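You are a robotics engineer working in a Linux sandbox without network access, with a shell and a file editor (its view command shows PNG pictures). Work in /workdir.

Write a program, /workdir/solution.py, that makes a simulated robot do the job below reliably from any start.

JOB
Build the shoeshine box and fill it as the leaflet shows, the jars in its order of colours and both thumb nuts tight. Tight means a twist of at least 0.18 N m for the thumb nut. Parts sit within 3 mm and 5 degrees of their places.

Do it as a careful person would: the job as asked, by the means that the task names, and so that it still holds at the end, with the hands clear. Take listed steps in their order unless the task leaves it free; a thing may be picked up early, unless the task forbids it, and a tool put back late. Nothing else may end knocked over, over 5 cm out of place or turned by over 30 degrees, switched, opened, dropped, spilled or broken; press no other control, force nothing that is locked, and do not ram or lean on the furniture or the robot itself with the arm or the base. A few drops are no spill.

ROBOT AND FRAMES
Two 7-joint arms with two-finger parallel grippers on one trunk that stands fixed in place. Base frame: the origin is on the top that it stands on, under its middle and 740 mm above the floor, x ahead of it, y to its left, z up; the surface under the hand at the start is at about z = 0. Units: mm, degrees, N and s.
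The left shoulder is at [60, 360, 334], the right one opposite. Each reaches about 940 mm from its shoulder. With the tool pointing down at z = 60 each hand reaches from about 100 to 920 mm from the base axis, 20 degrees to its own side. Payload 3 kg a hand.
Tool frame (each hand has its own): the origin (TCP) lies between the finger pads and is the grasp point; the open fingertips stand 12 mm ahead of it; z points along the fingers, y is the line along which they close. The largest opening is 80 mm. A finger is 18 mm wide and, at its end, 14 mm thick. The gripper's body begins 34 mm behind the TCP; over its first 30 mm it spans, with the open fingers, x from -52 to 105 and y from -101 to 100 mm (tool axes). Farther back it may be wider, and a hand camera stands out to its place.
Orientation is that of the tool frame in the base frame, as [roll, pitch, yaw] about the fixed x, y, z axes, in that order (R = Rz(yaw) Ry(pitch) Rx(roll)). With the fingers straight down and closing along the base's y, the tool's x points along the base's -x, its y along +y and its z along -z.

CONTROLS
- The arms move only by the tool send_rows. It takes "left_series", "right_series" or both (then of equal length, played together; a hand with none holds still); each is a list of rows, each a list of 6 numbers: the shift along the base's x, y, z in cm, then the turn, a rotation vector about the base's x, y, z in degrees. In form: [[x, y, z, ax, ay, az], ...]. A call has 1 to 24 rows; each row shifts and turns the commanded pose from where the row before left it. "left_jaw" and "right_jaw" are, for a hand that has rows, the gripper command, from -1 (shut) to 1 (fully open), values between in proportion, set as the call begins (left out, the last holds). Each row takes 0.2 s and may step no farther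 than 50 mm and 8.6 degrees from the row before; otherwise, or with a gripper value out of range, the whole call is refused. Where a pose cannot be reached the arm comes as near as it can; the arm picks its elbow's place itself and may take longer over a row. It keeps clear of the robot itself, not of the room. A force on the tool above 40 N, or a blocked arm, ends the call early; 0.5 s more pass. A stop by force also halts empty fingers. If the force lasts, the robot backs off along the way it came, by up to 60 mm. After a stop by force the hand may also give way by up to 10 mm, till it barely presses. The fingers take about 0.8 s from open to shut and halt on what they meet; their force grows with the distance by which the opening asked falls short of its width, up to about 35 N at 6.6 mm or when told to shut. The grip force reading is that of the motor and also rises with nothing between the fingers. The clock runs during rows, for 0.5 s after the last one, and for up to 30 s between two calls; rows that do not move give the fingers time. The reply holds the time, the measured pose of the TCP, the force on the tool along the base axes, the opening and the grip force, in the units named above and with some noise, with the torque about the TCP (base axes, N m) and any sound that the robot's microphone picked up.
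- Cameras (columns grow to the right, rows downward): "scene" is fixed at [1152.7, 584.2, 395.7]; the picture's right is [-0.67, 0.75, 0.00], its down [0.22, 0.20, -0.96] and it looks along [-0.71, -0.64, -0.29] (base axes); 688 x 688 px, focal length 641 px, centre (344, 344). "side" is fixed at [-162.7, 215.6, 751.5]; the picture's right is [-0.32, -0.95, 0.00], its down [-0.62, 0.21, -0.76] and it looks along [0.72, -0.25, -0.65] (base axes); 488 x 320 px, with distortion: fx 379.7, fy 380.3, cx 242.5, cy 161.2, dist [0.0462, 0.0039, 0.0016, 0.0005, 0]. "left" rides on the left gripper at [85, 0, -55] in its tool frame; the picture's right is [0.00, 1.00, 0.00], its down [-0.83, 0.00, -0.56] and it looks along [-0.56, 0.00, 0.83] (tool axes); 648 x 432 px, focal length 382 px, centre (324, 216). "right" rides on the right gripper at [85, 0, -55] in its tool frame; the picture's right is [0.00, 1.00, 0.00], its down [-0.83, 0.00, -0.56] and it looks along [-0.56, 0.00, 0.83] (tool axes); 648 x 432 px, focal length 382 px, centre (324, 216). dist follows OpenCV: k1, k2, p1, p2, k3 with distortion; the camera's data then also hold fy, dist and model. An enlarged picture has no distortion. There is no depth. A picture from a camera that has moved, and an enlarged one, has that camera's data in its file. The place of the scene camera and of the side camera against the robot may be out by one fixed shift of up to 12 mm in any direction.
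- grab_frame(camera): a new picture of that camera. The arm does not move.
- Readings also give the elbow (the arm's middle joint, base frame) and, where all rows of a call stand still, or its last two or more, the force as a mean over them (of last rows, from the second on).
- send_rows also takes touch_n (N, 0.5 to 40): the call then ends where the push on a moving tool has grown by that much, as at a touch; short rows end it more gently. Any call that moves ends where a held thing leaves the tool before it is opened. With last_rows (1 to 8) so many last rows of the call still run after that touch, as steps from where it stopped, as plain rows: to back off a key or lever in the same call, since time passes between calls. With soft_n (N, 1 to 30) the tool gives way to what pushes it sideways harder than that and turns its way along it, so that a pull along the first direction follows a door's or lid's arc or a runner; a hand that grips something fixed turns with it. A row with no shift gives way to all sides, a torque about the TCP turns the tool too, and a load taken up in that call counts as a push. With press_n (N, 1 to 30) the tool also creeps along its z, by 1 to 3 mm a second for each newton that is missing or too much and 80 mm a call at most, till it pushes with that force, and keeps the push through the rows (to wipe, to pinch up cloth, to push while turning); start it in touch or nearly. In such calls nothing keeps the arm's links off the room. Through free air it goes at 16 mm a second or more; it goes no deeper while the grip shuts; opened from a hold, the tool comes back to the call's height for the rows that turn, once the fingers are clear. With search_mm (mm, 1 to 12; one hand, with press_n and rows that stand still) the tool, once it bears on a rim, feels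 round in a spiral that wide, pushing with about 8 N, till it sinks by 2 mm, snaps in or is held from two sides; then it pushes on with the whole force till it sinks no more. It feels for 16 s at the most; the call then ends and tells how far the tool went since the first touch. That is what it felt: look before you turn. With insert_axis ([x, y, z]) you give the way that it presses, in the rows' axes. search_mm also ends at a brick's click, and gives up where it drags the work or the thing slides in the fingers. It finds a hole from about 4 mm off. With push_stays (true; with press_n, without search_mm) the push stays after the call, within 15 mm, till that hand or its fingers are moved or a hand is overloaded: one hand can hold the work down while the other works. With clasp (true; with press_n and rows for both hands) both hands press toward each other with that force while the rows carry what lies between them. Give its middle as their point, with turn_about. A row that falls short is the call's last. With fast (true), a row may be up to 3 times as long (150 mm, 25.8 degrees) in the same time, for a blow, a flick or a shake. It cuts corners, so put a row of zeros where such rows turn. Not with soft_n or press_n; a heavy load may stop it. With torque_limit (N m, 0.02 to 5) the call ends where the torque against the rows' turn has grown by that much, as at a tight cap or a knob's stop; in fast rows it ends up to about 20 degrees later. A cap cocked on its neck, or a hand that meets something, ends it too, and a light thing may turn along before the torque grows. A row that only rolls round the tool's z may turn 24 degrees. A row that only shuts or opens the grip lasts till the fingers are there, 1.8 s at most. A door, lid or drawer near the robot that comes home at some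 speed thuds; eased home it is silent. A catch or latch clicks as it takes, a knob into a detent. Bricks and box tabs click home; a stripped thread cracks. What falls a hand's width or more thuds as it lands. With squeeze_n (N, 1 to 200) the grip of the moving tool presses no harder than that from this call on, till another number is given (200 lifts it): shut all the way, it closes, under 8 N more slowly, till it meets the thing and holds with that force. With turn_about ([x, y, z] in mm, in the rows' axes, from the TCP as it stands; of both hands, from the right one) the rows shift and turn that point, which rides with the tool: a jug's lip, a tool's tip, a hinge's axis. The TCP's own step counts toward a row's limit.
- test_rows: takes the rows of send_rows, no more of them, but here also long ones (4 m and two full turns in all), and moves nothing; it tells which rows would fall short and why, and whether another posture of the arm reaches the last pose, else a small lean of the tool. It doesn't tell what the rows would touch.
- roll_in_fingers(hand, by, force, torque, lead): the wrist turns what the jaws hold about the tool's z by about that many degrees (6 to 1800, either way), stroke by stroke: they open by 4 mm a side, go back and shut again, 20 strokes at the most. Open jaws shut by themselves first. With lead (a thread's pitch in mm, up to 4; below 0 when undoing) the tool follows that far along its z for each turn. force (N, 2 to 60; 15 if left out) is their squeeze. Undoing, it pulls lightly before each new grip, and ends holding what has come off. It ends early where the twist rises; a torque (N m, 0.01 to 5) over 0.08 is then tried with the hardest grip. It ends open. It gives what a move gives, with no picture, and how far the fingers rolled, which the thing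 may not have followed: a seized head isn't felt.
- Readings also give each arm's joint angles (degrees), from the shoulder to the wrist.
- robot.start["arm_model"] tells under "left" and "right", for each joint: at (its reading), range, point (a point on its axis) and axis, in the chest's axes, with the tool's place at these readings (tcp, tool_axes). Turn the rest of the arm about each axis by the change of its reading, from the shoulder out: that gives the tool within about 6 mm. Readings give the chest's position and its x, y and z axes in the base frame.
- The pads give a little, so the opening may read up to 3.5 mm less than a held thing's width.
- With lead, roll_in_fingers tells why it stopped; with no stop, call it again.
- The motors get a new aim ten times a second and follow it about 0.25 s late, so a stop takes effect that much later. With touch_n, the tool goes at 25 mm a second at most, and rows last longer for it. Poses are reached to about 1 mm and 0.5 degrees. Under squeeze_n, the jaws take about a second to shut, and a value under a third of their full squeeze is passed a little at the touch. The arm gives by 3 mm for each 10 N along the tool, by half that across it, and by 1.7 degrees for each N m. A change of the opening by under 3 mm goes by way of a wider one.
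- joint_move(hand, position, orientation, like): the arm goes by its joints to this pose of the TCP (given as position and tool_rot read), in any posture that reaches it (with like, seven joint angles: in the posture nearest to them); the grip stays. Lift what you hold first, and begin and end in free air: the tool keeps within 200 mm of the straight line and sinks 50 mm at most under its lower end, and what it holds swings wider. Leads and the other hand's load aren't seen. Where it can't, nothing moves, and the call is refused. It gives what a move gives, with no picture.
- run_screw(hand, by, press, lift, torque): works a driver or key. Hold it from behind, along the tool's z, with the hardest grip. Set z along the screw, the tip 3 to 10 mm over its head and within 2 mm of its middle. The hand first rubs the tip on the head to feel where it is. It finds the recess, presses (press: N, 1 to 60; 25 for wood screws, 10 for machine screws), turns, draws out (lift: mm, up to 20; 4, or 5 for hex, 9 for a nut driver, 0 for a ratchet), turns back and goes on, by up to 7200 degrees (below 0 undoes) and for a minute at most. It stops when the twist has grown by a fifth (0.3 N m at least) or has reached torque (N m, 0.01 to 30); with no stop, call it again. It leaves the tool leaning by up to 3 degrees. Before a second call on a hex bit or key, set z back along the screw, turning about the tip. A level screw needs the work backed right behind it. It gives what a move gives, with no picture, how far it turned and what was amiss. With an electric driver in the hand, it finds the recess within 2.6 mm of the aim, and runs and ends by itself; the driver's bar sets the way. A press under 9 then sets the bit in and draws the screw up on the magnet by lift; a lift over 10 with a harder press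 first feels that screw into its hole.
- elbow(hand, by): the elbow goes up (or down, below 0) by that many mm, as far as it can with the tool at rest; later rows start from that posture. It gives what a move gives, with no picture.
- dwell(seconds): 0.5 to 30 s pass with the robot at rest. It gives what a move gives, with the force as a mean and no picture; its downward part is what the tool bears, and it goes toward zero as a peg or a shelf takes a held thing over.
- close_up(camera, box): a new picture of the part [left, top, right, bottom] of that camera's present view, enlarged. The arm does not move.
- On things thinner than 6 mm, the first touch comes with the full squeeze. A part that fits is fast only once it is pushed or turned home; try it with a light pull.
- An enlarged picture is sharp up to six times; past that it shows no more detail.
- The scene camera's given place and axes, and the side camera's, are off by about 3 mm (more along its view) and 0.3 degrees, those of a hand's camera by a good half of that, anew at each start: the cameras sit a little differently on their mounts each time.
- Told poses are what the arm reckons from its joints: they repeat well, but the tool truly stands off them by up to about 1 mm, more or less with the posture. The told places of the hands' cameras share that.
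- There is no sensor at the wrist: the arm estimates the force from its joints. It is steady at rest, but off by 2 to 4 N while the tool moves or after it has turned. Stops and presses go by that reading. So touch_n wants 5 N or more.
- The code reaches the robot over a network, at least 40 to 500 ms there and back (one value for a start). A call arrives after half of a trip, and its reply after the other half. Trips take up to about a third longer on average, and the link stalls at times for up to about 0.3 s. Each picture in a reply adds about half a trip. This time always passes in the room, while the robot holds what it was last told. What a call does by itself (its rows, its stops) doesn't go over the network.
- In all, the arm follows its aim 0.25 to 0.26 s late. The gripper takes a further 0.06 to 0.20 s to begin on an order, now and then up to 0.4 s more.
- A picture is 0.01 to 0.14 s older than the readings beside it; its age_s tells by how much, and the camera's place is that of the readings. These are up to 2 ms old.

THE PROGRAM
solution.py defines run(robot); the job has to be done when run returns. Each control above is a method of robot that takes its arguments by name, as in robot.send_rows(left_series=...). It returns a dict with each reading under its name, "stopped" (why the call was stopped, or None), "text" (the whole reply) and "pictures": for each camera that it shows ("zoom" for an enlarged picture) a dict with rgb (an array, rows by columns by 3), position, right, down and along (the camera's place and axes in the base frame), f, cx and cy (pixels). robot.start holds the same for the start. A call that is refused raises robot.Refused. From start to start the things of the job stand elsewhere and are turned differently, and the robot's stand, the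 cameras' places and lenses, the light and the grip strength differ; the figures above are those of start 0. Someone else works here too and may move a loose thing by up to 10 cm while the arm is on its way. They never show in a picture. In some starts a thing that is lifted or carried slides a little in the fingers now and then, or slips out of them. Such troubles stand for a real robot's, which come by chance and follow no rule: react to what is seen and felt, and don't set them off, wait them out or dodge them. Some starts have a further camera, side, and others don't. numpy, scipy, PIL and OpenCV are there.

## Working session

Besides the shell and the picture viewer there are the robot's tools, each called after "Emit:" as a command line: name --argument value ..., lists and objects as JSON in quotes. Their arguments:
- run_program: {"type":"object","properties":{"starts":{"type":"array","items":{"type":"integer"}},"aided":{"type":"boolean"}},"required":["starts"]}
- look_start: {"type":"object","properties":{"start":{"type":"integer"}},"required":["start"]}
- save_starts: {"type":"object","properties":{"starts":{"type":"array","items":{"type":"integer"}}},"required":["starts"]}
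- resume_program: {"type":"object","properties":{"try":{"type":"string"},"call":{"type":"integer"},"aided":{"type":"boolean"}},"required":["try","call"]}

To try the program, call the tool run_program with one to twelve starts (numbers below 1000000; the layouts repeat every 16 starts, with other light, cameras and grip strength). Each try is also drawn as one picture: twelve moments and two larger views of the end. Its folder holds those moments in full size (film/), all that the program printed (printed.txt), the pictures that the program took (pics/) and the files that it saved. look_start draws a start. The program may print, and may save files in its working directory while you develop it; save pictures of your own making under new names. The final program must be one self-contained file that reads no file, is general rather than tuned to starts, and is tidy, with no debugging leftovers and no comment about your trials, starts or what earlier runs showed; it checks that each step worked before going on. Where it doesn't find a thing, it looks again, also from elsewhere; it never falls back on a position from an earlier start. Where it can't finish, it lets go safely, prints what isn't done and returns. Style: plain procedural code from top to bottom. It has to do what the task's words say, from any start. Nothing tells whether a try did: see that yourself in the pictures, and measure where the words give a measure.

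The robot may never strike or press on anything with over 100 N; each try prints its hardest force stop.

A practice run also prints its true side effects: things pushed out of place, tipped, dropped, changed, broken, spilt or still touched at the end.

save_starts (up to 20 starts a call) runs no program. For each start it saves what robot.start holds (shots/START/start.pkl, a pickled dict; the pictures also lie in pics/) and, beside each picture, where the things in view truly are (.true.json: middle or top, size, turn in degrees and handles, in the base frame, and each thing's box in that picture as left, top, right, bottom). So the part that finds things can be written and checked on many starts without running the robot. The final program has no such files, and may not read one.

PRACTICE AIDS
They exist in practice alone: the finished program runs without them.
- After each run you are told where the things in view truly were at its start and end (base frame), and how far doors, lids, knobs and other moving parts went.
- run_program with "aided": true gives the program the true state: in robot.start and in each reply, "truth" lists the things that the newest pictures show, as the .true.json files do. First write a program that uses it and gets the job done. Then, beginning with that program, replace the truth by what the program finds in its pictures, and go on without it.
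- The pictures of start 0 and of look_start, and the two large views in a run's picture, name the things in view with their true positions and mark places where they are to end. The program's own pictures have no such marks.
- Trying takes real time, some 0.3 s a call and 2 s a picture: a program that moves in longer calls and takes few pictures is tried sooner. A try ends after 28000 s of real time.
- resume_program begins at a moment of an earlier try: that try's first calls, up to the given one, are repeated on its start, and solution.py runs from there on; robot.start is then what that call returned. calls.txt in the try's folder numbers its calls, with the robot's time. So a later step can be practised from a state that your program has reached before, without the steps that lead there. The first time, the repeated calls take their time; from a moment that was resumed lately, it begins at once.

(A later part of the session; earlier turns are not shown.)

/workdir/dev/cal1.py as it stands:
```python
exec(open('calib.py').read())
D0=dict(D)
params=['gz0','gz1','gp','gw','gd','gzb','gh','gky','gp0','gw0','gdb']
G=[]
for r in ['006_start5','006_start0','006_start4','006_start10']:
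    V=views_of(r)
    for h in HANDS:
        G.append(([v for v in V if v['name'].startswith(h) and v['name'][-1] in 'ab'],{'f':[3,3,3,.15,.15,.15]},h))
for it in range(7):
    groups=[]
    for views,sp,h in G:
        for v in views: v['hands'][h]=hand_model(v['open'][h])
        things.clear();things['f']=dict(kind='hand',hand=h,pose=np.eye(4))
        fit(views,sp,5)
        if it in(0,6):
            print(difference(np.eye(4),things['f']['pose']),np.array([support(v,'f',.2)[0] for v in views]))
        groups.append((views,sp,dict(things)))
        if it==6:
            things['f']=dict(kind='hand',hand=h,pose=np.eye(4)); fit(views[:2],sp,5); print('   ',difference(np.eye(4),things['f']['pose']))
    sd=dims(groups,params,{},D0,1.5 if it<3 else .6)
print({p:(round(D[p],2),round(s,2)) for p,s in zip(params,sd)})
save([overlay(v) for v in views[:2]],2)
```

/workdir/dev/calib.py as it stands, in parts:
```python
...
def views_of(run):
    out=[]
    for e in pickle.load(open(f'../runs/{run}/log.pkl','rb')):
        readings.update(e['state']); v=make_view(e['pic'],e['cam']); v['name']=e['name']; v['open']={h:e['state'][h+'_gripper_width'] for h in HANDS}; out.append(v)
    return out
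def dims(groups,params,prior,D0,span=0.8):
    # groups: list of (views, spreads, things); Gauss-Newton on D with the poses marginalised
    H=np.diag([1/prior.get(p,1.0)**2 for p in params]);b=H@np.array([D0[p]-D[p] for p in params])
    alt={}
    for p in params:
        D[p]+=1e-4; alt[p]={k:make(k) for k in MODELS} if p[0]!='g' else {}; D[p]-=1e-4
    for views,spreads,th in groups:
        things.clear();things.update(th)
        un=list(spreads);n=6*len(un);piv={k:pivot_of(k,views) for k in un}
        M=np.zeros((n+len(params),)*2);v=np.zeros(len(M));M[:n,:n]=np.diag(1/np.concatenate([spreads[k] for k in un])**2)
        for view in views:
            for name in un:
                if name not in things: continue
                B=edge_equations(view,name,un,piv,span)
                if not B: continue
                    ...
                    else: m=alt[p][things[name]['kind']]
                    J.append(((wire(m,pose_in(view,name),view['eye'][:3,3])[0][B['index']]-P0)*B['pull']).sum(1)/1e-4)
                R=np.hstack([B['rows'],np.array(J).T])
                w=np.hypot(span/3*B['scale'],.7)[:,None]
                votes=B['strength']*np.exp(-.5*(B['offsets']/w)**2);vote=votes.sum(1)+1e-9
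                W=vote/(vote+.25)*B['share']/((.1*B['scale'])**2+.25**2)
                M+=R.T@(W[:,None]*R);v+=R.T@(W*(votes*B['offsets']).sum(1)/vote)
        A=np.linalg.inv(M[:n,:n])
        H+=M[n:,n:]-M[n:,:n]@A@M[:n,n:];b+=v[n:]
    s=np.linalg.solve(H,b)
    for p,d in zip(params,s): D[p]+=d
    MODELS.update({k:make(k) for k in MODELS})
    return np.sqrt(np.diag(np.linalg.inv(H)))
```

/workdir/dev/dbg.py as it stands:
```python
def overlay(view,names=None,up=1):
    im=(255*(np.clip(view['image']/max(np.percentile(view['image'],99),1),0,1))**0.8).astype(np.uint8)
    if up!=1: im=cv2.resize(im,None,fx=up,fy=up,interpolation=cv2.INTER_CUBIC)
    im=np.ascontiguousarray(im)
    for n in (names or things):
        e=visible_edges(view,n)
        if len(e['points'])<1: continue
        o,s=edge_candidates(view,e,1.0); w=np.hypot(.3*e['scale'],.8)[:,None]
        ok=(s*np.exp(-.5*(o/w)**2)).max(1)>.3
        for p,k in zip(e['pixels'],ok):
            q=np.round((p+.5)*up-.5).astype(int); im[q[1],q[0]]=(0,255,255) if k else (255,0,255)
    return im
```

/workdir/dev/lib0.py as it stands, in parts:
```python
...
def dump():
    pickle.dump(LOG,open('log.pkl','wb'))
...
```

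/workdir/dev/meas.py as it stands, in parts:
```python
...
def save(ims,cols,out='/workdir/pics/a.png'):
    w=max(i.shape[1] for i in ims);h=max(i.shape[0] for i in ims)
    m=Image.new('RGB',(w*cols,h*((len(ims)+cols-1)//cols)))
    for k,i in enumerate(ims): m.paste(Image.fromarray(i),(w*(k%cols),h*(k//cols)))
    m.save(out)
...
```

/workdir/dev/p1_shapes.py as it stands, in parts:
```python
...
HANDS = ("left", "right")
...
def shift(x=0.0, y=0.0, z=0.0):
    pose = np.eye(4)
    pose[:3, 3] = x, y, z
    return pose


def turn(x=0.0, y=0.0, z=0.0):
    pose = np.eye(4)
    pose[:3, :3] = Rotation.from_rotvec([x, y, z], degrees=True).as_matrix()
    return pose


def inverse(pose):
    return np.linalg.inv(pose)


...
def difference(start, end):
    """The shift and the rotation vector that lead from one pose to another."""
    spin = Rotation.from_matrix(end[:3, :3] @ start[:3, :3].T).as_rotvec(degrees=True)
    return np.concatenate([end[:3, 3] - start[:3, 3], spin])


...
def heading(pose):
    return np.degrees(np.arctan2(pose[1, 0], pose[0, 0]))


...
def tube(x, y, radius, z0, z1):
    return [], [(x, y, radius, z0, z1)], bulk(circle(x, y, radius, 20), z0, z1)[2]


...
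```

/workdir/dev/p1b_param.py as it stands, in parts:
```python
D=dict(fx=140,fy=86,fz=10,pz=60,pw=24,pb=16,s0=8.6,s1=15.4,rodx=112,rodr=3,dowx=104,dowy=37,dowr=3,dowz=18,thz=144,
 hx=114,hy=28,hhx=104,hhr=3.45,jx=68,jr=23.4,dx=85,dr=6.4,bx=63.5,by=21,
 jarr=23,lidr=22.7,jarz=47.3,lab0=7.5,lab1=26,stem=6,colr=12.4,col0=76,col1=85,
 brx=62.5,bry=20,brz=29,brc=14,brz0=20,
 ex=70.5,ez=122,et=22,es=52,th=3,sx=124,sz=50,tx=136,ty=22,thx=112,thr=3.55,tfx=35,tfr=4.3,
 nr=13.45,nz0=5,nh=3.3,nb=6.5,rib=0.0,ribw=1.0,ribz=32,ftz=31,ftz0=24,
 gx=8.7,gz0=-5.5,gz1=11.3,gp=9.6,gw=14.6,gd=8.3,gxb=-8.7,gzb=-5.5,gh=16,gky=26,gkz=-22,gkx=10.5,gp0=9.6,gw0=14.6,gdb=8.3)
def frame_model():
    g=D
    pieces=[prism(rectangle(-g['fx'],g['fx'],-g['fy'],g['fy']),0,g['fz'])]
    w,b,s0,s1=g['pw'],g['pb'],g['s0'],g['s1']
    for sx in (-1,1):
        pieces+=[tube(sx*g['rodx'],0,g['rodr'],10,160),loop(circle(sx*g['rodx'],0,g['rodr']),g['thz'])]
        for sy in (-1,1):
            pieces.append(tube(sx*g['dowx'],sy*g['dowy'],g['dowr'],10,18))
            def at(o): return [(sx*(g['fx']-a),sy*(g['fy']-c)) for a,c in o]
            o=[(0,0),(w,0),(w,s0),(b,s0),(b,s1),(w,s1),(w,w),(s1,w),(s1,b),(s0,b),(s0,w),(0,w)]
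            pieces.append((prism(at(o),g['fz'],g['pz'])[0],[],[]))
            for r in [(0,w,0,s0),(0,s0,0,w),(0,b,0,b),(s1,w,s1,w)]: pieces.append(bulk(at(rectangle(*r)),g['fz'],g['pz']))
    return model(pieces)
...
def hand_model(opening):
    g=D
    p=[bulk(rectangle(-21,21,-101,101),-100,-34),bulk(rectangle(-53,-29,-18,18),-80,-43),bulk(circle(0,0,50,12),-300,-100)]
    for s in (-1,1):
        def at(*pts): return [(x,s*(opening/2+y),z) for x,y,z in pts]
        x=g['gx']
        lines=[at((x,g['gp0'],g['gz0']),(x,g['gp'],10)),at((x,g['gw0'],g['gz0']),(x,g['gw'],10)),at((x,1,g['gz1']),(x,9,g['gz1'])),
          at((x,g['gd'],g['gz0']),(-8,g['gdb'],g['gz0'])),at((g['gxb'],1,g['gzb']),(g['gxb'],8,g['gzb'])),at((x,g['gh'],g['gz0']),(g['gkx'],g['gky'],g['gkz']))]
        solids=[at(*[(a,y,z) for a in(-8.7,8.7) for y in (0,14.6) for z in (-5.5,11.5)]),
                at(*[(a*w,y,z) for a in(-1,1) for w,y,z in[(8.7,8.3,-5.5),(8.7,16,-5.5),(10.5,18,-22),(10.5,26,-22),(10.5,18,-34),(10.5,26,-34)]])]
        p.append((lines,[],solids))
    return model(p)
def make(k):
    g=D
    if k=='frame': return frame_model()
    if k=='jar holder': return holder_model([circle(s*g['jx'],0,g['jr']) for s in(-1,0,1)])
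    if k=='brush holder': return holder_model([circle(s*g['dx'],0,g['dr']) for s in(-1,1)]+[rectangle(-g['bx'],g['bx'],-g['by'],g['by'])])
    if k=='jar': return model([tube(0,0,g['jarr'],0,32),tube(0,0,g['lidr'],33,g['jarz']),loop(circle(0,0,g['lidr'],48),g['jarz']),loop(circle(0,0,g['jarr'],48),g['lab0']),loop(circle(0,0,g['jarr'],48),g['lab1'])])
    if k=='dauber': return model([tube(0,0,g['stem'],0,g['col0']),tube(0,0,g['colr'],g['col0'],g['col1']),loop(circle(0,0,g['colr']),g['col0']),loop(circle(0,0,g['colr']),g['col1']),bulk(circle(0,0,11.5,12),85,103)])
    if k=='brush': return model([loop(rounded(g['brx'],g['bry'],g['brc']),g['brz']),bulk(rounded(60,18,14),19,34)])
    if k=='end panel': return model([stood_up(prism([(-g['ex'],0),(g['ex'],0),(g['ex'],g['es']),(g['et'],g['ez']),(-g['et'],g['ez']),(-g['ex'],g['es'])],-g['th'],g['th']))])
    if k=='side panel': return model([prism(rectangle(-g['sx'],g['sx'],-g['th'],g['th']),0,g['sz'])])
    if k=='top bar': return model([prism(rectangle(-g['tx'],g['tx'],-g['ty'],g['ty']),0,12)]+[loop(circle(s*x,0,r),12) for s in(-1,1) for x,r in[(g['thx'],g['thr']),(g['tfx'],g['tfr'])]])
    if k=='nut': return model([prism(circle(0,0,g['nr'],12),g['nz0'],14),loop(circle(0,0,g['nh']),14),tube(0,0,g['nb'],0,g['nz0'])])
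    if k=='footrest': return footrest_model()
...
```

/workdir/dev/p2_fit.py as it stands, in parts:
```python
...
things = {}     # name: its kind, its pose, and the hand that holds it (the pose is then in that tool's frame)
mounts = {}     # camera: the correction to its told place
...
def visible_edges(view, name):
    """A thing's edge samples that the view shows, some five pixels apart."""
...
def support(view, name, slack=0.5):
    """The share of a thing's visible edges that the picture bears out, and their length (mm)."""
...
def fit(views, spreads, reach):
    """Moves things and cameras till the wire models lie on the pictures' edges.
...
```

View /workdir/pics/a.png

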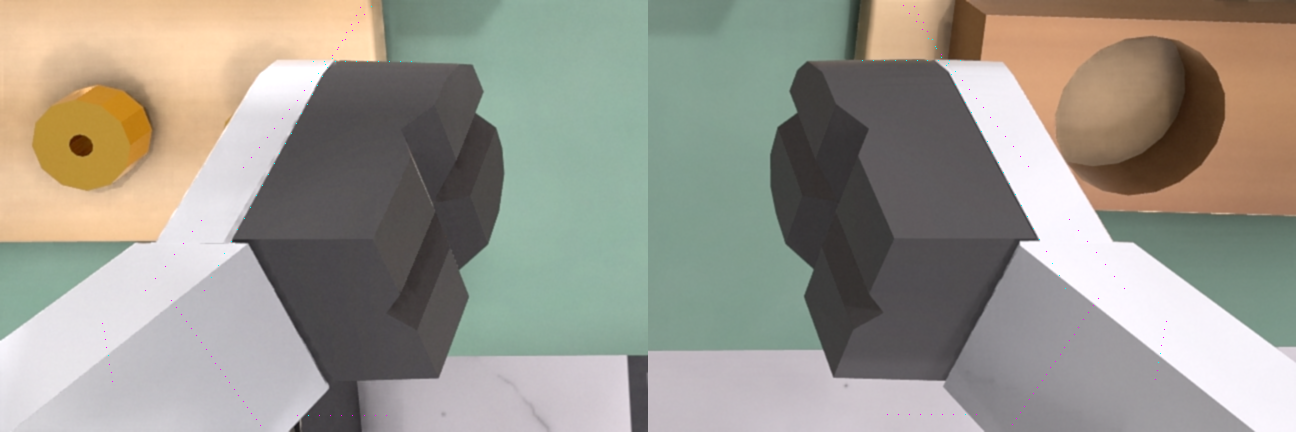

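```bash
cd /workdir/dev; sed -i 's/;b+=v\[n:\]/;b+=v[n:]-M[n:,:n]@A@(v[:n]-np.concatenate([tot.get(k,np.zeros(6))\/np.array(spreads[k])**2 for k in un]))/; s/for views,spreads,th in groups:/for views,spreads,th,tot in groups:/' calib.py
sed -i "s/groups.append((views,sp,dict(things)))/groups.append((views,sp,dict(things),{'f':difference(np.eye(4),things['f']['pose'])}))/; s/params=\['gz0',/params=[/" cal1.py; sed -i 's/gz1=11.3/gz1=10.6/' p1b_param.py;  python3 cal1.py | sed 's/np.float64//g' | tail -17
```

```text
[ 2.43 -0.11 -1.3   0.09  0.04 -0.15] [0.95 0.95 0.94 0.92 0.97 0.96]
    [ 2.49 -0.08 -1.33  0.1   0.   -0.1 ]
[-0.08  0.63  0.38  0.01 -0.02 -0.16] [0.95 0.91 0.95 0.92 0.95 0.98]
    [-0.02  0.72  0.29  0.07 -0.01 -0.05]
[-0.37 -1.23 -1.18  0.01 -0.04 -0.14] [0.95 0.97 0.98 0.95 0.98 0.96]
    [-0.4  -1.16 -1.22  0.05 -0.02 -0.06]
[-0.17 -1.11  0.91  0.    0.01  0.01] [0.97 0.97 0.97 0.97 0.97 0.99]
    [-0.15 -1.1   0.9   0.01  0.    0.01]
[-2.25  0.34  1.33  0.11 -0.05 -0.13] [0.97 0.97 0.97 0.97 0.98 0.97]
    [-2.24  0.35  1.32  0.11 -0.02 -0.1 ]
[ 0.69 -0.86 -1.64  0.13  0.01  0.08] [0.97 0.96 0.96 0.96 0.97 0.94]
    [ 0.69 -0.93 -1.63  0.06 -0.   -0.03]
[-1.37 -2.1  -2.61  0.08  0.   -0.1 ] [0.96 0.95 0.97 0.93 0.97 0.92]
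    [-1.35 -2.1  -2.61  0.09 -0.01 -0.09]
[-0.1  -1.32  0.09 -0.14  0.03 -0.25] [0.92 0.83 0.96 0.9  0.96 0.98]
    [-0.05 -1.08  0.07  0.01  0.01 -0.  ]
{'gz1': ((10.04), (0.09)), 'gp': ((9.48), (0.04)), 'gw': ((14.29), (0.04)), 'gd': ((8.06), (0.06)), 'gzb': ((-5.5), (1.0)), 'gh': ((15.86), (0.08)), 'gky': ((25.09), (0.1)), 'gp0': ((9.51), (0.04)), 'gw0': ((14.47), (0.04)), 'gdb': ((8.08), (0.06))}
```

View /workdir/pics/a.png

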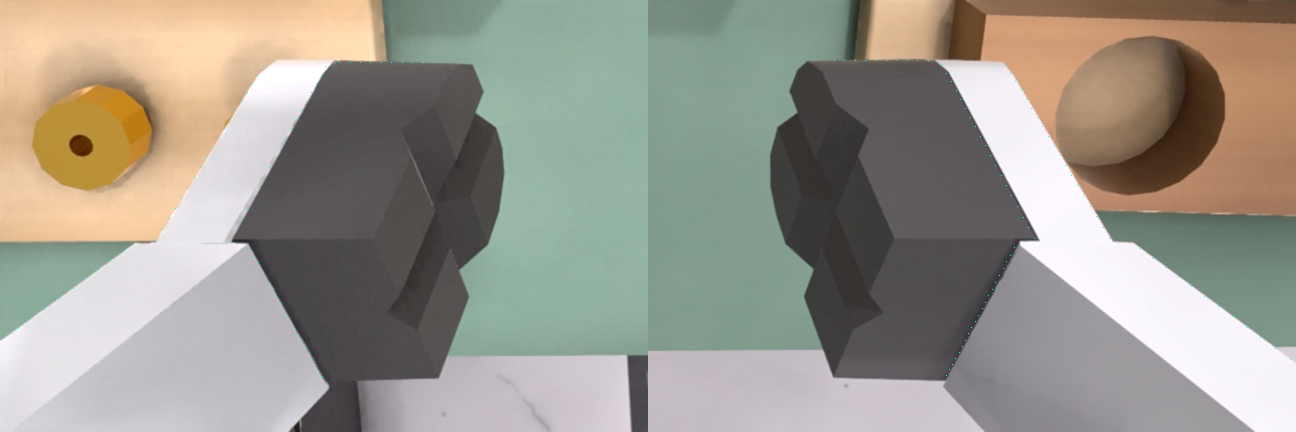

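```bash
cd /workdir/dev; python3 - <<'E'
s=open('p1b_param.py').read()
s=s.replace("gz1=10.6,gp=9.6,gw=14.6,gd=8.3,gxb=-8.7,gzb=-5.5,gh=16,gky=26,gkz=-22,gkx=10.5,gp0=9.6,gw0=14.6,gdb=8.3","gz1=10.05,gp=9.5,gw=14.3,gd=8.07,gxb=-8.7,gzb=-5.5,gh=15.86,gky=25.1,gkz=-22,gkx=10.5,gp0=9.5,gw0=14.47,gdb=8.07")
s=s.replace("(0,14.6)","(0,14.4)").replace("(8.7,8.3,-5.5),(8.7,16,-5.5),(10.5,18,-22),(10.5,26,-22),(10.5,18,-34),(10.5,26,-34)","(8.7,8.1,-5.5),(8.7,15.8,-5.5),(10.5,18,-22),(10.5,25,-22),(10.5,18,-34),(10.5,25,-34)")
open('p1b_param.py','w').write(s)
E
cat > cal2.py <<'E'
exec(open('calib.py').read())
import copy
D0=dict(D)
V=views_of('006_start5')
for h in HANDS:
    views=[v for v in V if v['name'].startswith(h) and v['name'][-1] in 'ab']
    things.clear();things['f']=dict(kind='hand',hand=h,pose=np.eye(4))
    fit(views,{'f':[3,3,3,.1,.1,.1]},5)
    v=views[0]; m=inverse(v['tools'][h])@v['eye']
    mounts[h]=inverse(m)@inverse(things['f']['pose'])@m
    print(difference(np.eye(4),things['f']['pose']),support(v,'f',.2))
def nominal():
    t={}
    for n,k,x,y,z in [('frame','frame',500,-93,0),('s1','side panel',500,-403,9),('s2','side panel',456,-403,9),('e1','end panel',412,-403,9),('e2','end panel',368,-403,9),('d1','dauber',385,272,9),('d2','dauber',385,327,9),('jh','jar holder',637,217,9),('bh','brush holder',551,217,9),('j1','jar',468,217,9),('j2','jar',468,302,9),('j3','jar',468,132,9),('br','brush',385,157,9),('bar','top bar',560,-403,17),('foot','footrest',637,-448,12),('n1','nut',637,-341,9),('n2','nut',637,-291,9)]:
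        t[n]=dict(kind=k,hand=None,pose=shift(x,y,z)@turn(z=90))
    for h in HANDS: t[h+' hand']=dict(kind='hand',hand=h,pose=np.eye(4))
    return t
V=views_of('005_start5')+views_of('004_start5')
G={}
for v in V: G.setdefault(tuple(np.round(v['eye'][:3,3]/10))+(v['camera'],),[]).append(v)
G=[(vs,nominal(),[v['eye'].copy() for v in vs]) for vs in G.values()]
params=[p for p in D if p[0]!='g' and p not in('dowz','brz0','ez','sz','ribz')]
for it in range(6):
    groups=[]
    for vs,th,eyes in G:
        things.clear();things.update(th); cam=vs[0]['camera']
        sp={n:[.5,.5,.05,1 if n[0] in 'sed' else .02,1 if n[0]=='d' else .02,.5] for n in th if 'hand' not in n and any(len(visible_edges(v,n)['points'])>15 for v in vs)}
        sp[cam]=[.7,.7,.7,.15,.15,.15] if cam!='scene' else [8,8,8,.3,.3,.3]
        if it==0:
            fit(vs,{n:(s if n==cam else [.01]*6) for n,s in sp.items()},4 if cam!='scene' else 16)
        fit(vs,sp,2.5 if it<2 else 1)
        if it==5: print(vs[0]['name'],difference(eyes[0],vs[0]['eye']))
        groups.append((vs,sp,th,{cam:difference(eyes[0],vs[0]['eye'])} if cam!='scene' else {}))
    sd=dims(groups,params,{p:3 for p in params},D0,[2.5,2,1.2,.8,.6,.5][it])
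print({p:(round(D[p],2),round(s,2)) for p,s in zip(params,sd)})
ims={}
for vs,th,e in G:
    things.clear();things.update(th)
    for v in vs: ims[v['name']]=overlay(v,up=1)
pickle.dump(ims,open('/tmp/ims.pkl','wb'))
save([ims[n] for n in ['frameA','postT','rackO','stuff','s_foot','s_daub']],2)
E
time python3 cal2.py | sed 's/np.float64//g; s/((/(/g; s/), (/ /g; s/))/)/g'
```

```text
[ 2.39 -0.1  -1.2   0.08  0.08 -0.11] (0.8681265395755765, 66.70775001153149)
[-0.13  0.63  0.5   0.04  0.05 -0.11] (0.8784296807972942, 67.89357151806456)
frame [ 0.46  0.43  0.01 -0.01  0.2   0.08]
postT [-1.86  1.71  3.22 -0.28 -0.25  0.14]
frameO [ 1.64  1.34 -1.55 -0.1   0.07 -0.1 ]
rb [-0.73  0.81 -0.25 -0.22 -0.07 -0.11]
rb2 [ 2.38  3.02  1.48 -0.55  0.44 -0.07]
rb3 [ 2.18 -0.59 -2.12  0.   -0.08 -0.2 ]
lb [ 1.3  -0.37 -0.16  0.04  0.29  0.07]
lb2 [ 0.11 -0.25 -0.54  0.05 -0.03 -0.03]
scene [10.81  2.45  5.43 -0.04 -0.   -0.56]
frame_180_34 [-0.01  2.14 -2.44 -0.18  0.09  0.03]
frame_180_0 [ 1.83 -0.36 -0.53 -0.01  0.24  0.02]
frame_270_0 [ 1.93 -2.06 -2.3  -0.    0.11  0.11]
frame_180_20 [ 1.19  0.79 -0.56  0.02  0.23 -0.08]
frame_100_0 [ 2.03  2.66 -5.6  -0.48 -0.16 -0.24]
rb_100_10 [ 5.35 -1.17  3.52  0.45  0.45 -0.27]
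rb_180_34 [-0.44  0.67 -0.54 -0.13  0.04 -0.03]
rb_180_0 [ 1.6   0.06  0.47 -0.09  0.27  0.04]
lb_180_34 [ 0.61 -0.52 -0.52  0.07  0.04 -0.07]
lb_180_0 [-0.38 -0.02 -0.08  0.03  0.05 -0.11]
lb_270_10 [ 6.73 -0.71 -0.16  0.04  0.58  0.31]
{'fx': (140.71 0.04), 'fy': (86.39 0.02), 'fz': (10.76 0.06), 'pz': (61.23 0.06), 'pw': (22.8 0.02), 'pb': (15.62 0.04), 's0': (8.07 0.03), 's1': (14.7 0.03), 'rodx': (112.5 0.04), 'rodr': (2.95 0.01), 'dowx': (104.54 0.1), 'dowy': (36.26 0.06), 'dowr': (2.91 0.05), 'thz': (145.18 0.11), 'hx': (113.87 0.05), 'hy': (27.94 0.02), 'hhx': (103.93 0.08), 'hhr': (3.16 0.05), 'jx': (67.94 0.05), 'jr': (23.19 0.02), 'dx': (85.02 0.08), 'dr': (6.16 0.05), 'bx': (63.41 0.05), 'by': (20.83 0.03), 'jarr': (22.44 0.03), 'lidr': (22.43 0.02), 'jarz': (48.13 0.14), 'lab0': (8.56 0.17), 'lab1': (27.06 0.15), 'stem': (5.95 0.03), 'colr': (12.12 0.06), 'col0': (78.81 0.44), 'col1': (87.22 0.45), 'brx': (62.62 0.11), 'bry': (19.8 0.04), 'brz': (30.74 0.22), 'brc': (13.21 0.25), 'ex': (70.85 0.07), 'et': (22.49 0.08), 'es': (58.7 0.12), 'th': (2.7 0.01), 'sx': (123.72 0.08), 'tx': (135.93 0.06), 'ty': (22.03 0.01), 'thx': (112.02 0.09), 'thr': (3.23 0.06), 'tfx': (34.96 0.08), 'tfr': (3.87 0.05), 'nr': (13.45 0.02), 'nz0': (5.19 0.1), 'nh': (2.94 0.06), 'nb': (6.62 0.38), 'rib': (0.28 0.04), 'ribw': (1.25 0.01), 'ftz': (31.26 0.05), 'ftz0': (23.13 0.07)}
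real	1m16.904s
user	2m9.086s
sys	0m0.356s
```

View /workdir/pics/a.png

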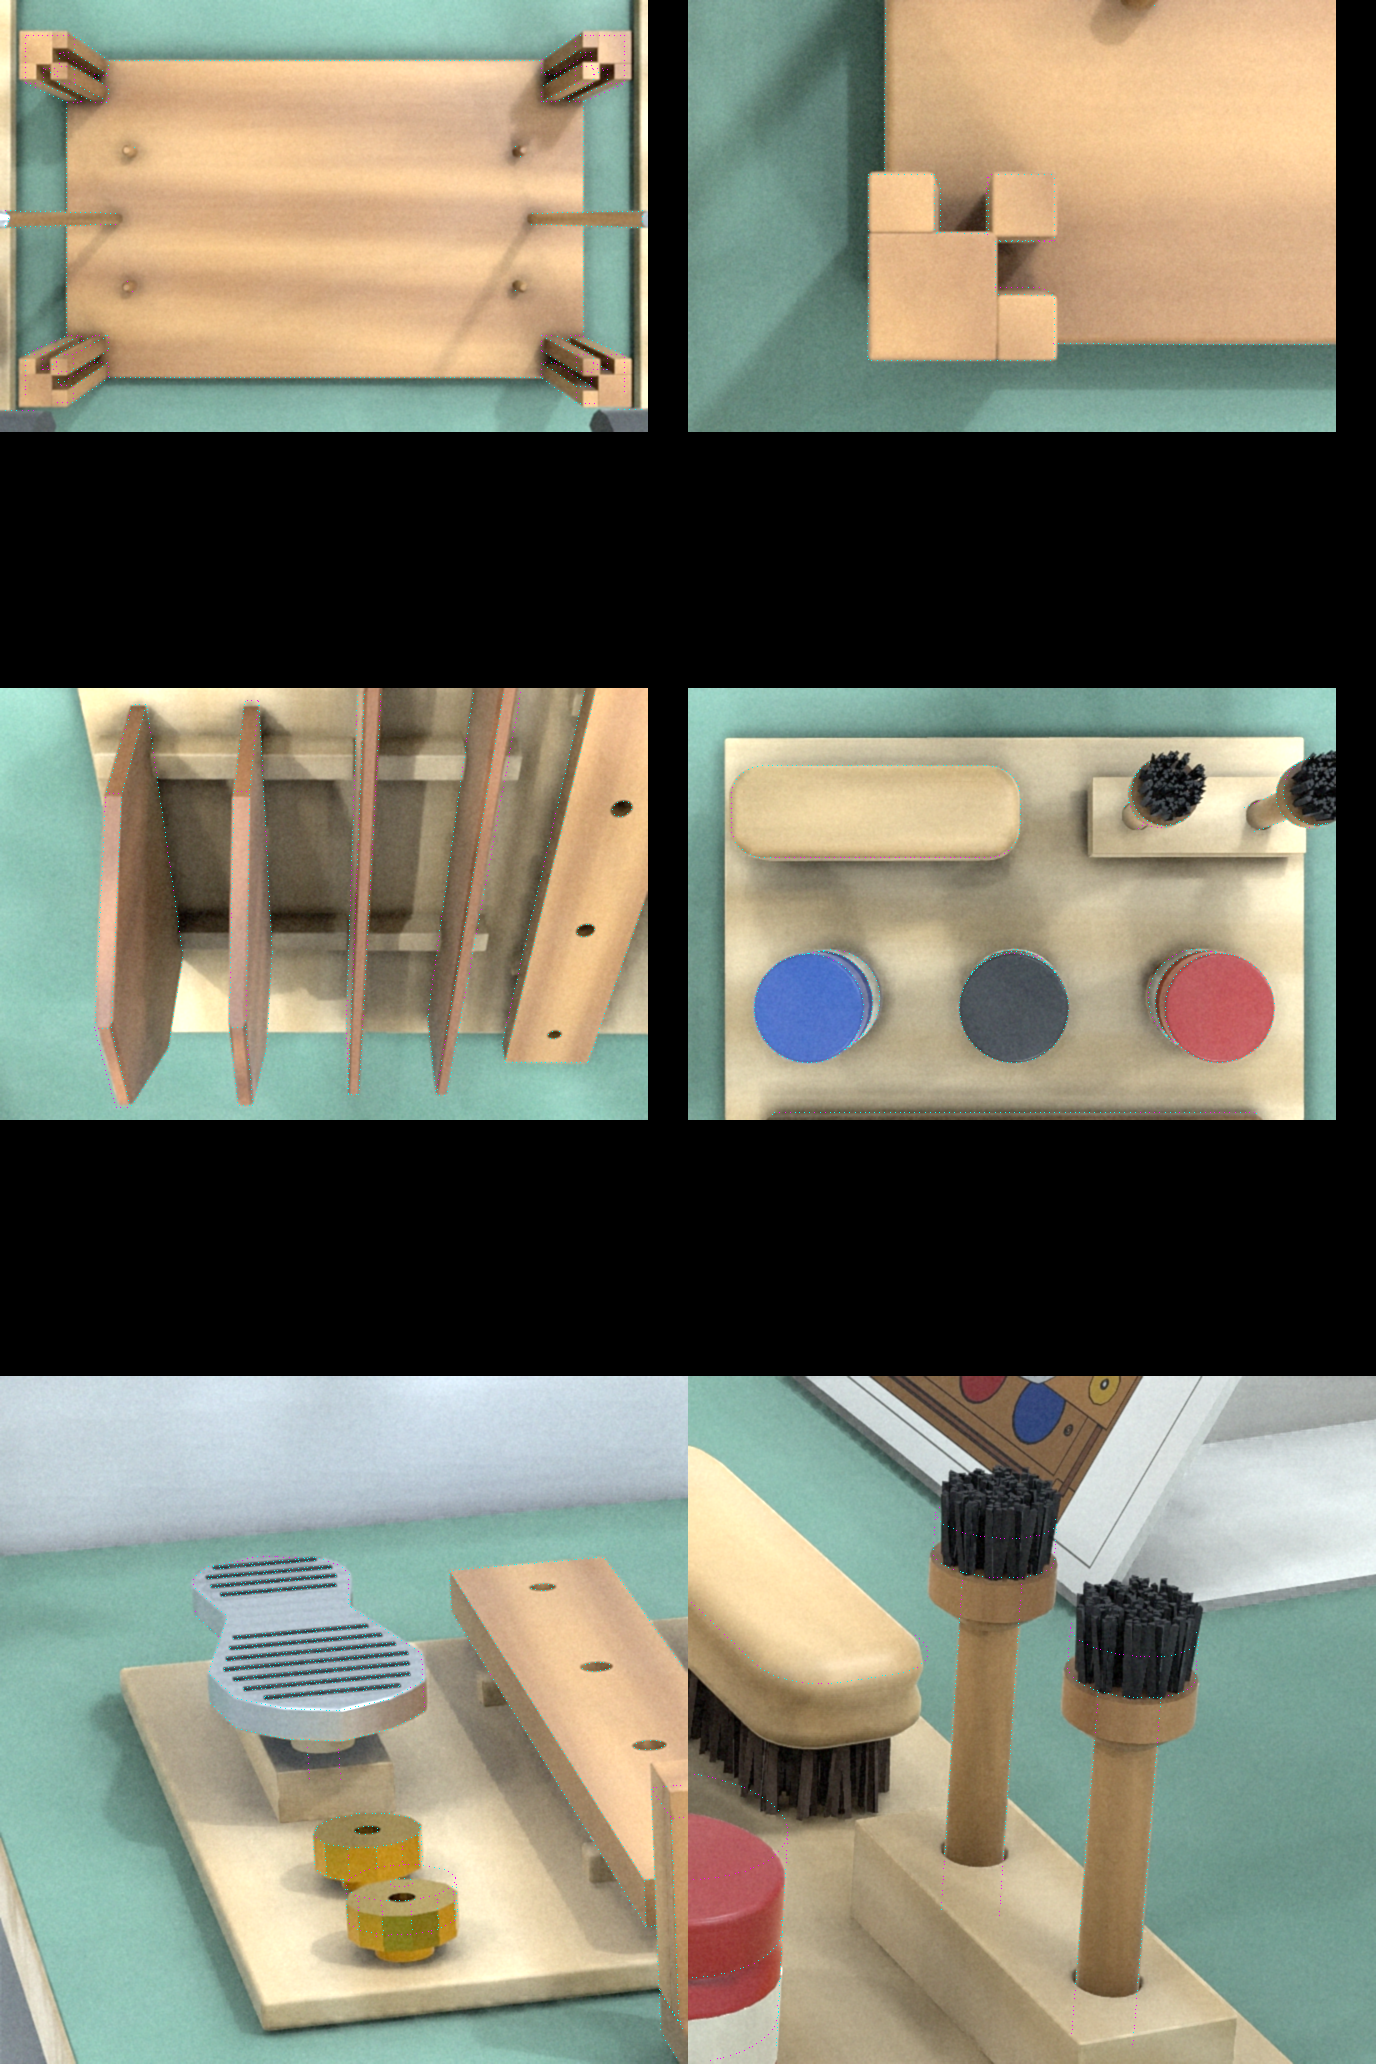

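```bash
cd /workdir/dev; python3 - <<'E'
s=open('p1b_param.py').read()
s=s.replace("pw=24,pb=16,s0=8.6,s1=15.4","pw=22.7,pb=15.4,s0=8,s1=14.7").replace("dowy=37","dowy=36").replace("jarr=23,lidr=22.7,jarz=47.3,lab0=7.5,lab1=26","jarr=22.8,lidr=22.5,jarz=47.3,lab0=7.5,lab1=26").replace("col0=76,col1=85","col0=73,col1=83").replace("es=52","es=58").replace("rib=0.0,ribw=1.0","rib=0.3,ribw=1.2").replace("ftz0=24","ftz0=23").replace("tube(0,0,g['stem'],0,","tube(0,0,g['stem'],20,")
open('p1b_param.py','w').write(s)
s=open('cal2.py').read()
s=s.replace("-291","-293").replace("'ez','sz','ribz'","'ez','sz','ribz','fx','rodx','hx','hhx','jx','dx','tx','thx','tfx','dowx'")
s=s.replace("[.5,.5,.05,1 if n[0] in 'sed' else .02,1 if n[0]=='d' else .02,.5]","[.5,.5,.1,1 if n[0]=='d' else .02,1 if n[0] in 'sed' else .02,.3]")
s=s.replace("        if it==0:\n","        if it==0 and cam=='scene':\n            for v in vs: v['eye']=shift(0,0,6)@v['eye']\n        if it==0:\n").replace("else 16)","else 8)")
s=s.replace("difference(eyes[0],vs[0]['eye']))\n","difference(eyes[0],vs[0]['eye']),vs[0]['camera'][0],difference(nominal()['frame']['pose'],th['frame']['pose'])[[0,1,5]])\n")
s=s.replace("save([ims[n] for n in ['frameA','postT','rackO','stuff','s_foot','s_daub']],2)","save([ims[n] for n in ['s_frame','s_daub']],2)")
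open('cal2.py','w').write(s)
E
export OMP_NUM_THREADS=1 OPENBLAS_NUM_THREADS=1; time python3 cal2.py | sed 's/np.float64//g; s/((/(/g; s/), (/ /g; s/))/)/g'
```

```text
[ 2.39 -0.1  -1.2   0.08  0.08 -0.11] (0.8681265395755765, 66.70775001153149)
[-0.13  0.63  0.5   0.04  0.05 -0.11] (0.8784296807972942, 67.89357151806456)
frame [ 0.41 -0.12 -0.89  0.03  0.17  0.12] r [-0.19 -0.08  0.09]
postT [-0.02  0.63 -6.85 -0.02  0.12  0.13] r [-0.23  0.18 -0.01]
frameO [ 1.84  0.79 -1.79 -0.11  0.06 -0.08] r [ 1.37 -0.25 -0.1 ]
rb [-1.51  1.29 -0.39 -0.23 -0.25 -0.08] r [ 0.26  0.62 -0.04]
rb2 [ 0.18  1.3  -0.14 -0.24  0.08 -0.03] r [ 0.15  0.73 -0.02]
rb3 [ 3.56 -0.45  0.48  0.2   0.23 -0.15] r [ 1.28 -0.03 -0.04]
lb [ 1.18 -0.74 -0.14  0.07  0.25  0.01] l [-0.05 -0.54  0.09]
lb2 [-0.31 -0.2  -0.98 -0.01 -0.1   0.  ] l [ 0.47 -0.87  0.05]
scene [-3.09 -7.62  7.41  0.11 -0.09 -0.13] s [-0.79 -3.38 -0.02]
frame_180_34 [-0.05  1.59 -2.41 -0.2   0.08  0.04] r [-1.01  2.05 -0.05]
frame_180_0 [ 1.8  -1.14 -0.66  0.01  0.23  0.04] r [ 0.73 -0.71 -0.04]
frame_270_0 [ 1.68 -1.88 -4.41  0.15  0.12  0.08] r [-0.28  1.16  0.06]
frame_180_20 [ 0.09 -0.24 -1.57  0.09  0.06 -0.07] r [ 0.06  0.48 -0.15]
frame_100_0 [ 1.83  2.97 -6.38 -0.55 -0.24 -0.27] r [ 1.03 -0.75 -0.24]
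rb_100_10 [ 6.57  1.01  0.2   0.06  0.7  -0.08] r [-0.19  0.2  -0.09]
rb_180_34 [ 1.55  2.   -0.3  -0.32  0.29 -0.07] r [ 0.63  0.09 -0.06]
rb_180_0 [ 0.84  0.37 -0.97 -0.08  0.1  -0.06] r [ 1.39  0.63 -0.1 ]
lb_180_34 [ 0.11 -2.09 -0.45  0.27 -0.03 -0.07] l [-0.01 -0.35 -0.16]
lb_180_0 [-0.89 -0.73 -0.35  0.09 -0.03 -0.05] l [ 0.47 -1.14  0.02]
lb_270_10 [ 6.72 -0.64  0.41 -0.04  0.58  0.28] l [-0.45 -0.91  0.12]
{'fy': (86.05 0.01), 'fz': (10.98 0.05), 'pz': (61.83 0.06), 'pw': (21.83 0.01), 'pb': (14.89 0.04), 's0': (7.5 0.02), 's1': (14.3 0.03), 'rodr': (2.94 0.01), 'dowy': (36.09 0.06), 'dowr': (2.91 0.05), 'thz': (144.78 0.11), 'hy': (27.96 0.01), 'hhr': (3.16 0.05), 'jr': (23.2 0.02), 'dr': (6.08 0.05), 'bx': (63.49 0.05), 'by': (20.86 0.03), 'jarr': (22.59 0.03), 'lidr': (22.48 0.02), 'jarz': (47.44 0.14), 'lab0': (8.66 0.16), 'lab1': (26.96 0.15), 'stem': (5.87 0.03), 'colr': (12.27 0.05), 'col0': (75.86 0.43), 'col1': (84.94 0.45), 'brx': (62.97 0.09), 'bry': (19.99 0.03), 'brz': (30.25 0.23), 'brc': (13.71 0.24), 'ex': (70.43 0.07), 'et': (22.68 0.08), 'es': (59.16 0.1), 'th': (2.77 0.01), 'sx': (123.39 0.08), 'ty': (22.02 0.01), 'thr': (3.21 0.06), 'tfr': (3.87 0.05), 'nr': (13.41 0.02), 'nz0': (4.97 0.08), 'nh': (2.87 0.07), 'nb': (7.04 0.27), 'rib': (0.28 0.04), 'ribw': (1.25 0.01), 'ftz': (31.27 0.05), 'ftz0': (23.22 0.07)}
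real	1m15.954s
user	1m15.499s
sys	0m0.322s
```

View /workdir/pics/a.png

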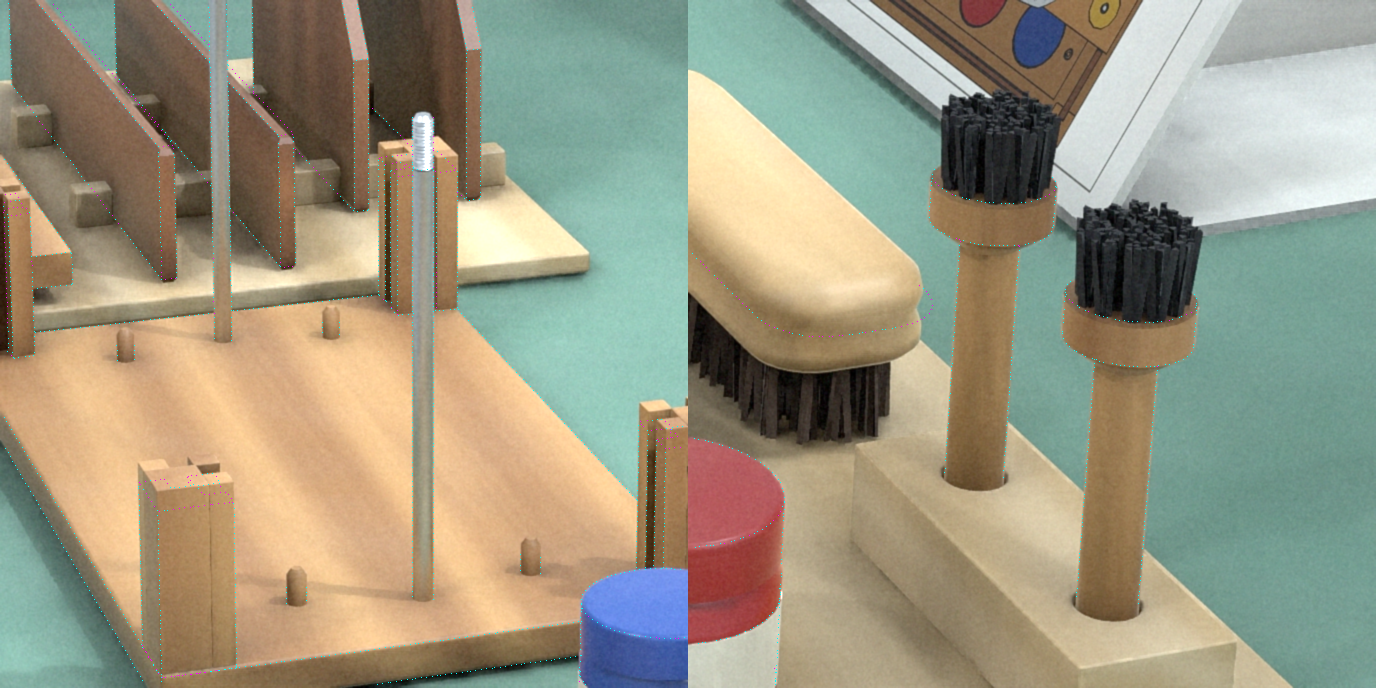

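```bash
cd /workdir/dev; python3 - <<'E'
s=open('p1b_param.py').read()
s=s.replace("fz=10,pz=60","fz=12,pz=62").replace("thz=144","thz=146").replace("pw=22.7,pb=15.4,s0=8,s1=14.7","pw=22.4,pb=15.3,s0=7.7,s1=14.5").replace("col0=73,col1=83","col0=76,col1=85").replace("es=58","es=60").replace("lab0=7.5,lab1=26","lab0=8.6,lab1=27").replace("g['rodr'],10,","g['rodr'],12,").replace("g['dowr'],10,18","g['dowr'],12,20")
open('p1b_param.py','w').write(s)
s=open('cal2.py').read()
s=s.replace("+(v['camera'],)","+(v['camera'],round(heading(v['eye'])/7.3))")
s=s.replace("['s_frame','s_daub']","['frame_100_0','lb_270_10']").replace("overlay(v,up=1)","overlay(v,up=1.5)[:500,170:870]")
open('cal2.py','w').write(s)
E
export OMP_NUM_THREADS=1 OPENBLAS_NUM_THREADS=1; time python3 cal2.py | sed 's/np.float64//g; s/((/(/g; s/), (/ /g; s/))/)/g'
```

```text
[ 2.39 -0.1  -1.2   0.08  0.08 -0.11] (0.8681265395755765, 66.70775001153149)
[-0.13  0.63  0.5   0.04  0.05 -0.11] (0.8784296807972942, 67.89357151806456)
frame [ 0.44  0.07 -0.53  0.01  0.17  0.12] r [-0.16  0.02  0.1 ]
postT [ 0.24  0.37 -7.65  0.01  0.16  0.11] r [-0.2   0.18 -0.02]
frameO [ 1.58  0.65 -1.25 -0.1   0.08 -0.07] r [ 1.1  -0.17 -0.07]
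rb [-1.34  1.34 -0.33 -0.23 -0.21 -0.07] r [ 0.3   0.54 -0.06]
rb2 [-0.1   1.13  0.08 -0.22  0.05 -0.03] r [ 0.04  0.71 -0.03]
rb3 [ 3.21 -0.79  0.49  0.22  0.18 -0.11] r [ 1.04 -0.13  0.  ]
lb [ 1.56 -0.66 -0.08  0.06  0.32  0.  ] l [ 0.09 -0.53  0.14]
lb2 [-0.2  -0.25 -0.63  0.   -0.07  0.02] l [ 0.4  -0.84  0.06]
scene [-2.78 -7.05  8.35  0.13 -0.11 -0.14] s [-0.59 -2.73 -0.04]
frame_180_34 [ 0.04 -0.79 -1.17  0.14  0.14  0.03] r [-0.26  0.54  0.02]
frame_180_0 [ 1.77 -0.77 -0.01 -0.02  0.27  0.02] r [ 0.56 -0.59 -0.04]
frame_270_0 [ 1.78 -1.88 -3.25  0.08  0.13  0.09] r [-0.23  0.8   0.08]
frame_270_34 [ 0.3  -1.43 -2.41 -0.13  0.02 -0.02] r [-0.48  0.65 -0.04]
frame_180_20 [-0.18 -0.15 -1.56  0.09  0.02 -0.07] r [ 0.08  0.51 -0.15]
frame_100_0 [ 1.73  3.12 -5.06 -0.47 -0.19 -0.24] r [ 0.78 -0.25 -0.19]
frame_100_34 [ 0.08  0.33 -2.18  0.21 -0.18 -0.04] r [-0.34  0.22 -0.06]
rb_100_10 [ 5.54 -0.    0.49  0.14  0.51 -0.17] r [ 0.6  -0.27 -0.17]
rb_180_34 [ 1.25  1.16 -0.36 -0.22  0.25 -0.07] r [ 0.66  0.21 -0.09]
rb_180_0 [ 0.42  0.08 -0.89 -0.04  0.06 -0.06] r [ 1.27  0.64 -0.12]
lb_180_34 [-0.13 -1.47 -0.6   0.19 -0.06 -0.09] l [-0.04 -0.32 -0.12]
lb_180_0 [-0.79 -0.6  -0.08  0.07  0.01 -0.04] l [ 0.32 -1.08 -0.01]
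lb_270_10 [ 4.55 -2.21 -1.85  0.28  0.33  0.15] l [ 0.57 -0.28 -0.12]
{'fy': (86.02 0.01), 'fz': (11.55 0.06), 'pz': (63.53 0.07), 'pw': (21.77 0.01), 'pb': (14.66 0.04), 's0': (7.42 0.02), 's1': (14.19 0.03), 'rodr': (2.94 0.01), 'dowy': (36.08 0.06), 'dowr': (2.93 0.05), 'thz': (145.48 0.12), 'hy': (27.95 0.01), 'hhr': (3.07 0.05), 'jr': (23.19 0.02), 'dr': (6.01 0.05), 'bx': (63.5 0.05), 'by': (20.88 0.03), 'jarr': (22.62 0.03), 'lidr': (22.5 0.02), 'jarz': (47.41 0.14), 'lab0': (8.61 0.16), 'lab1': (26.94 0.15), 'stem': (5.87 0.03), 'colr': (12.27 0.05), 'col0': (77.05 0.44), 'col1': (86.18 0.47), 'brx': (63.07 0.1), 'bry': (19.92 0.03), 'brz': (29.4 0.22), 'brc': (13.63 0.25), 'ex': (70.47 0.07), 'et': (22.69 0.07), 'es': (59.19 0.1), 'th': (2.76 0.01), 'sx': (123.5 0.08), 'ty': (22.02 0.01), 'thr': (3.19 0.06), 'tfr': (3.86 0.05), 'nr': (13.42 0.02), 'nz0': (4.96 0.08), 'nh': (2.83 0.07), 'nb': (7.05 0.23), 'rib': (0.29 0.04), 'ribw': (1.25 0.01), 'ftz': (31.27 0.05), 'ftz0': (23.21 0.07)}
real	1m16.922s
user	1m16.543s
sys	0m0.347s
```

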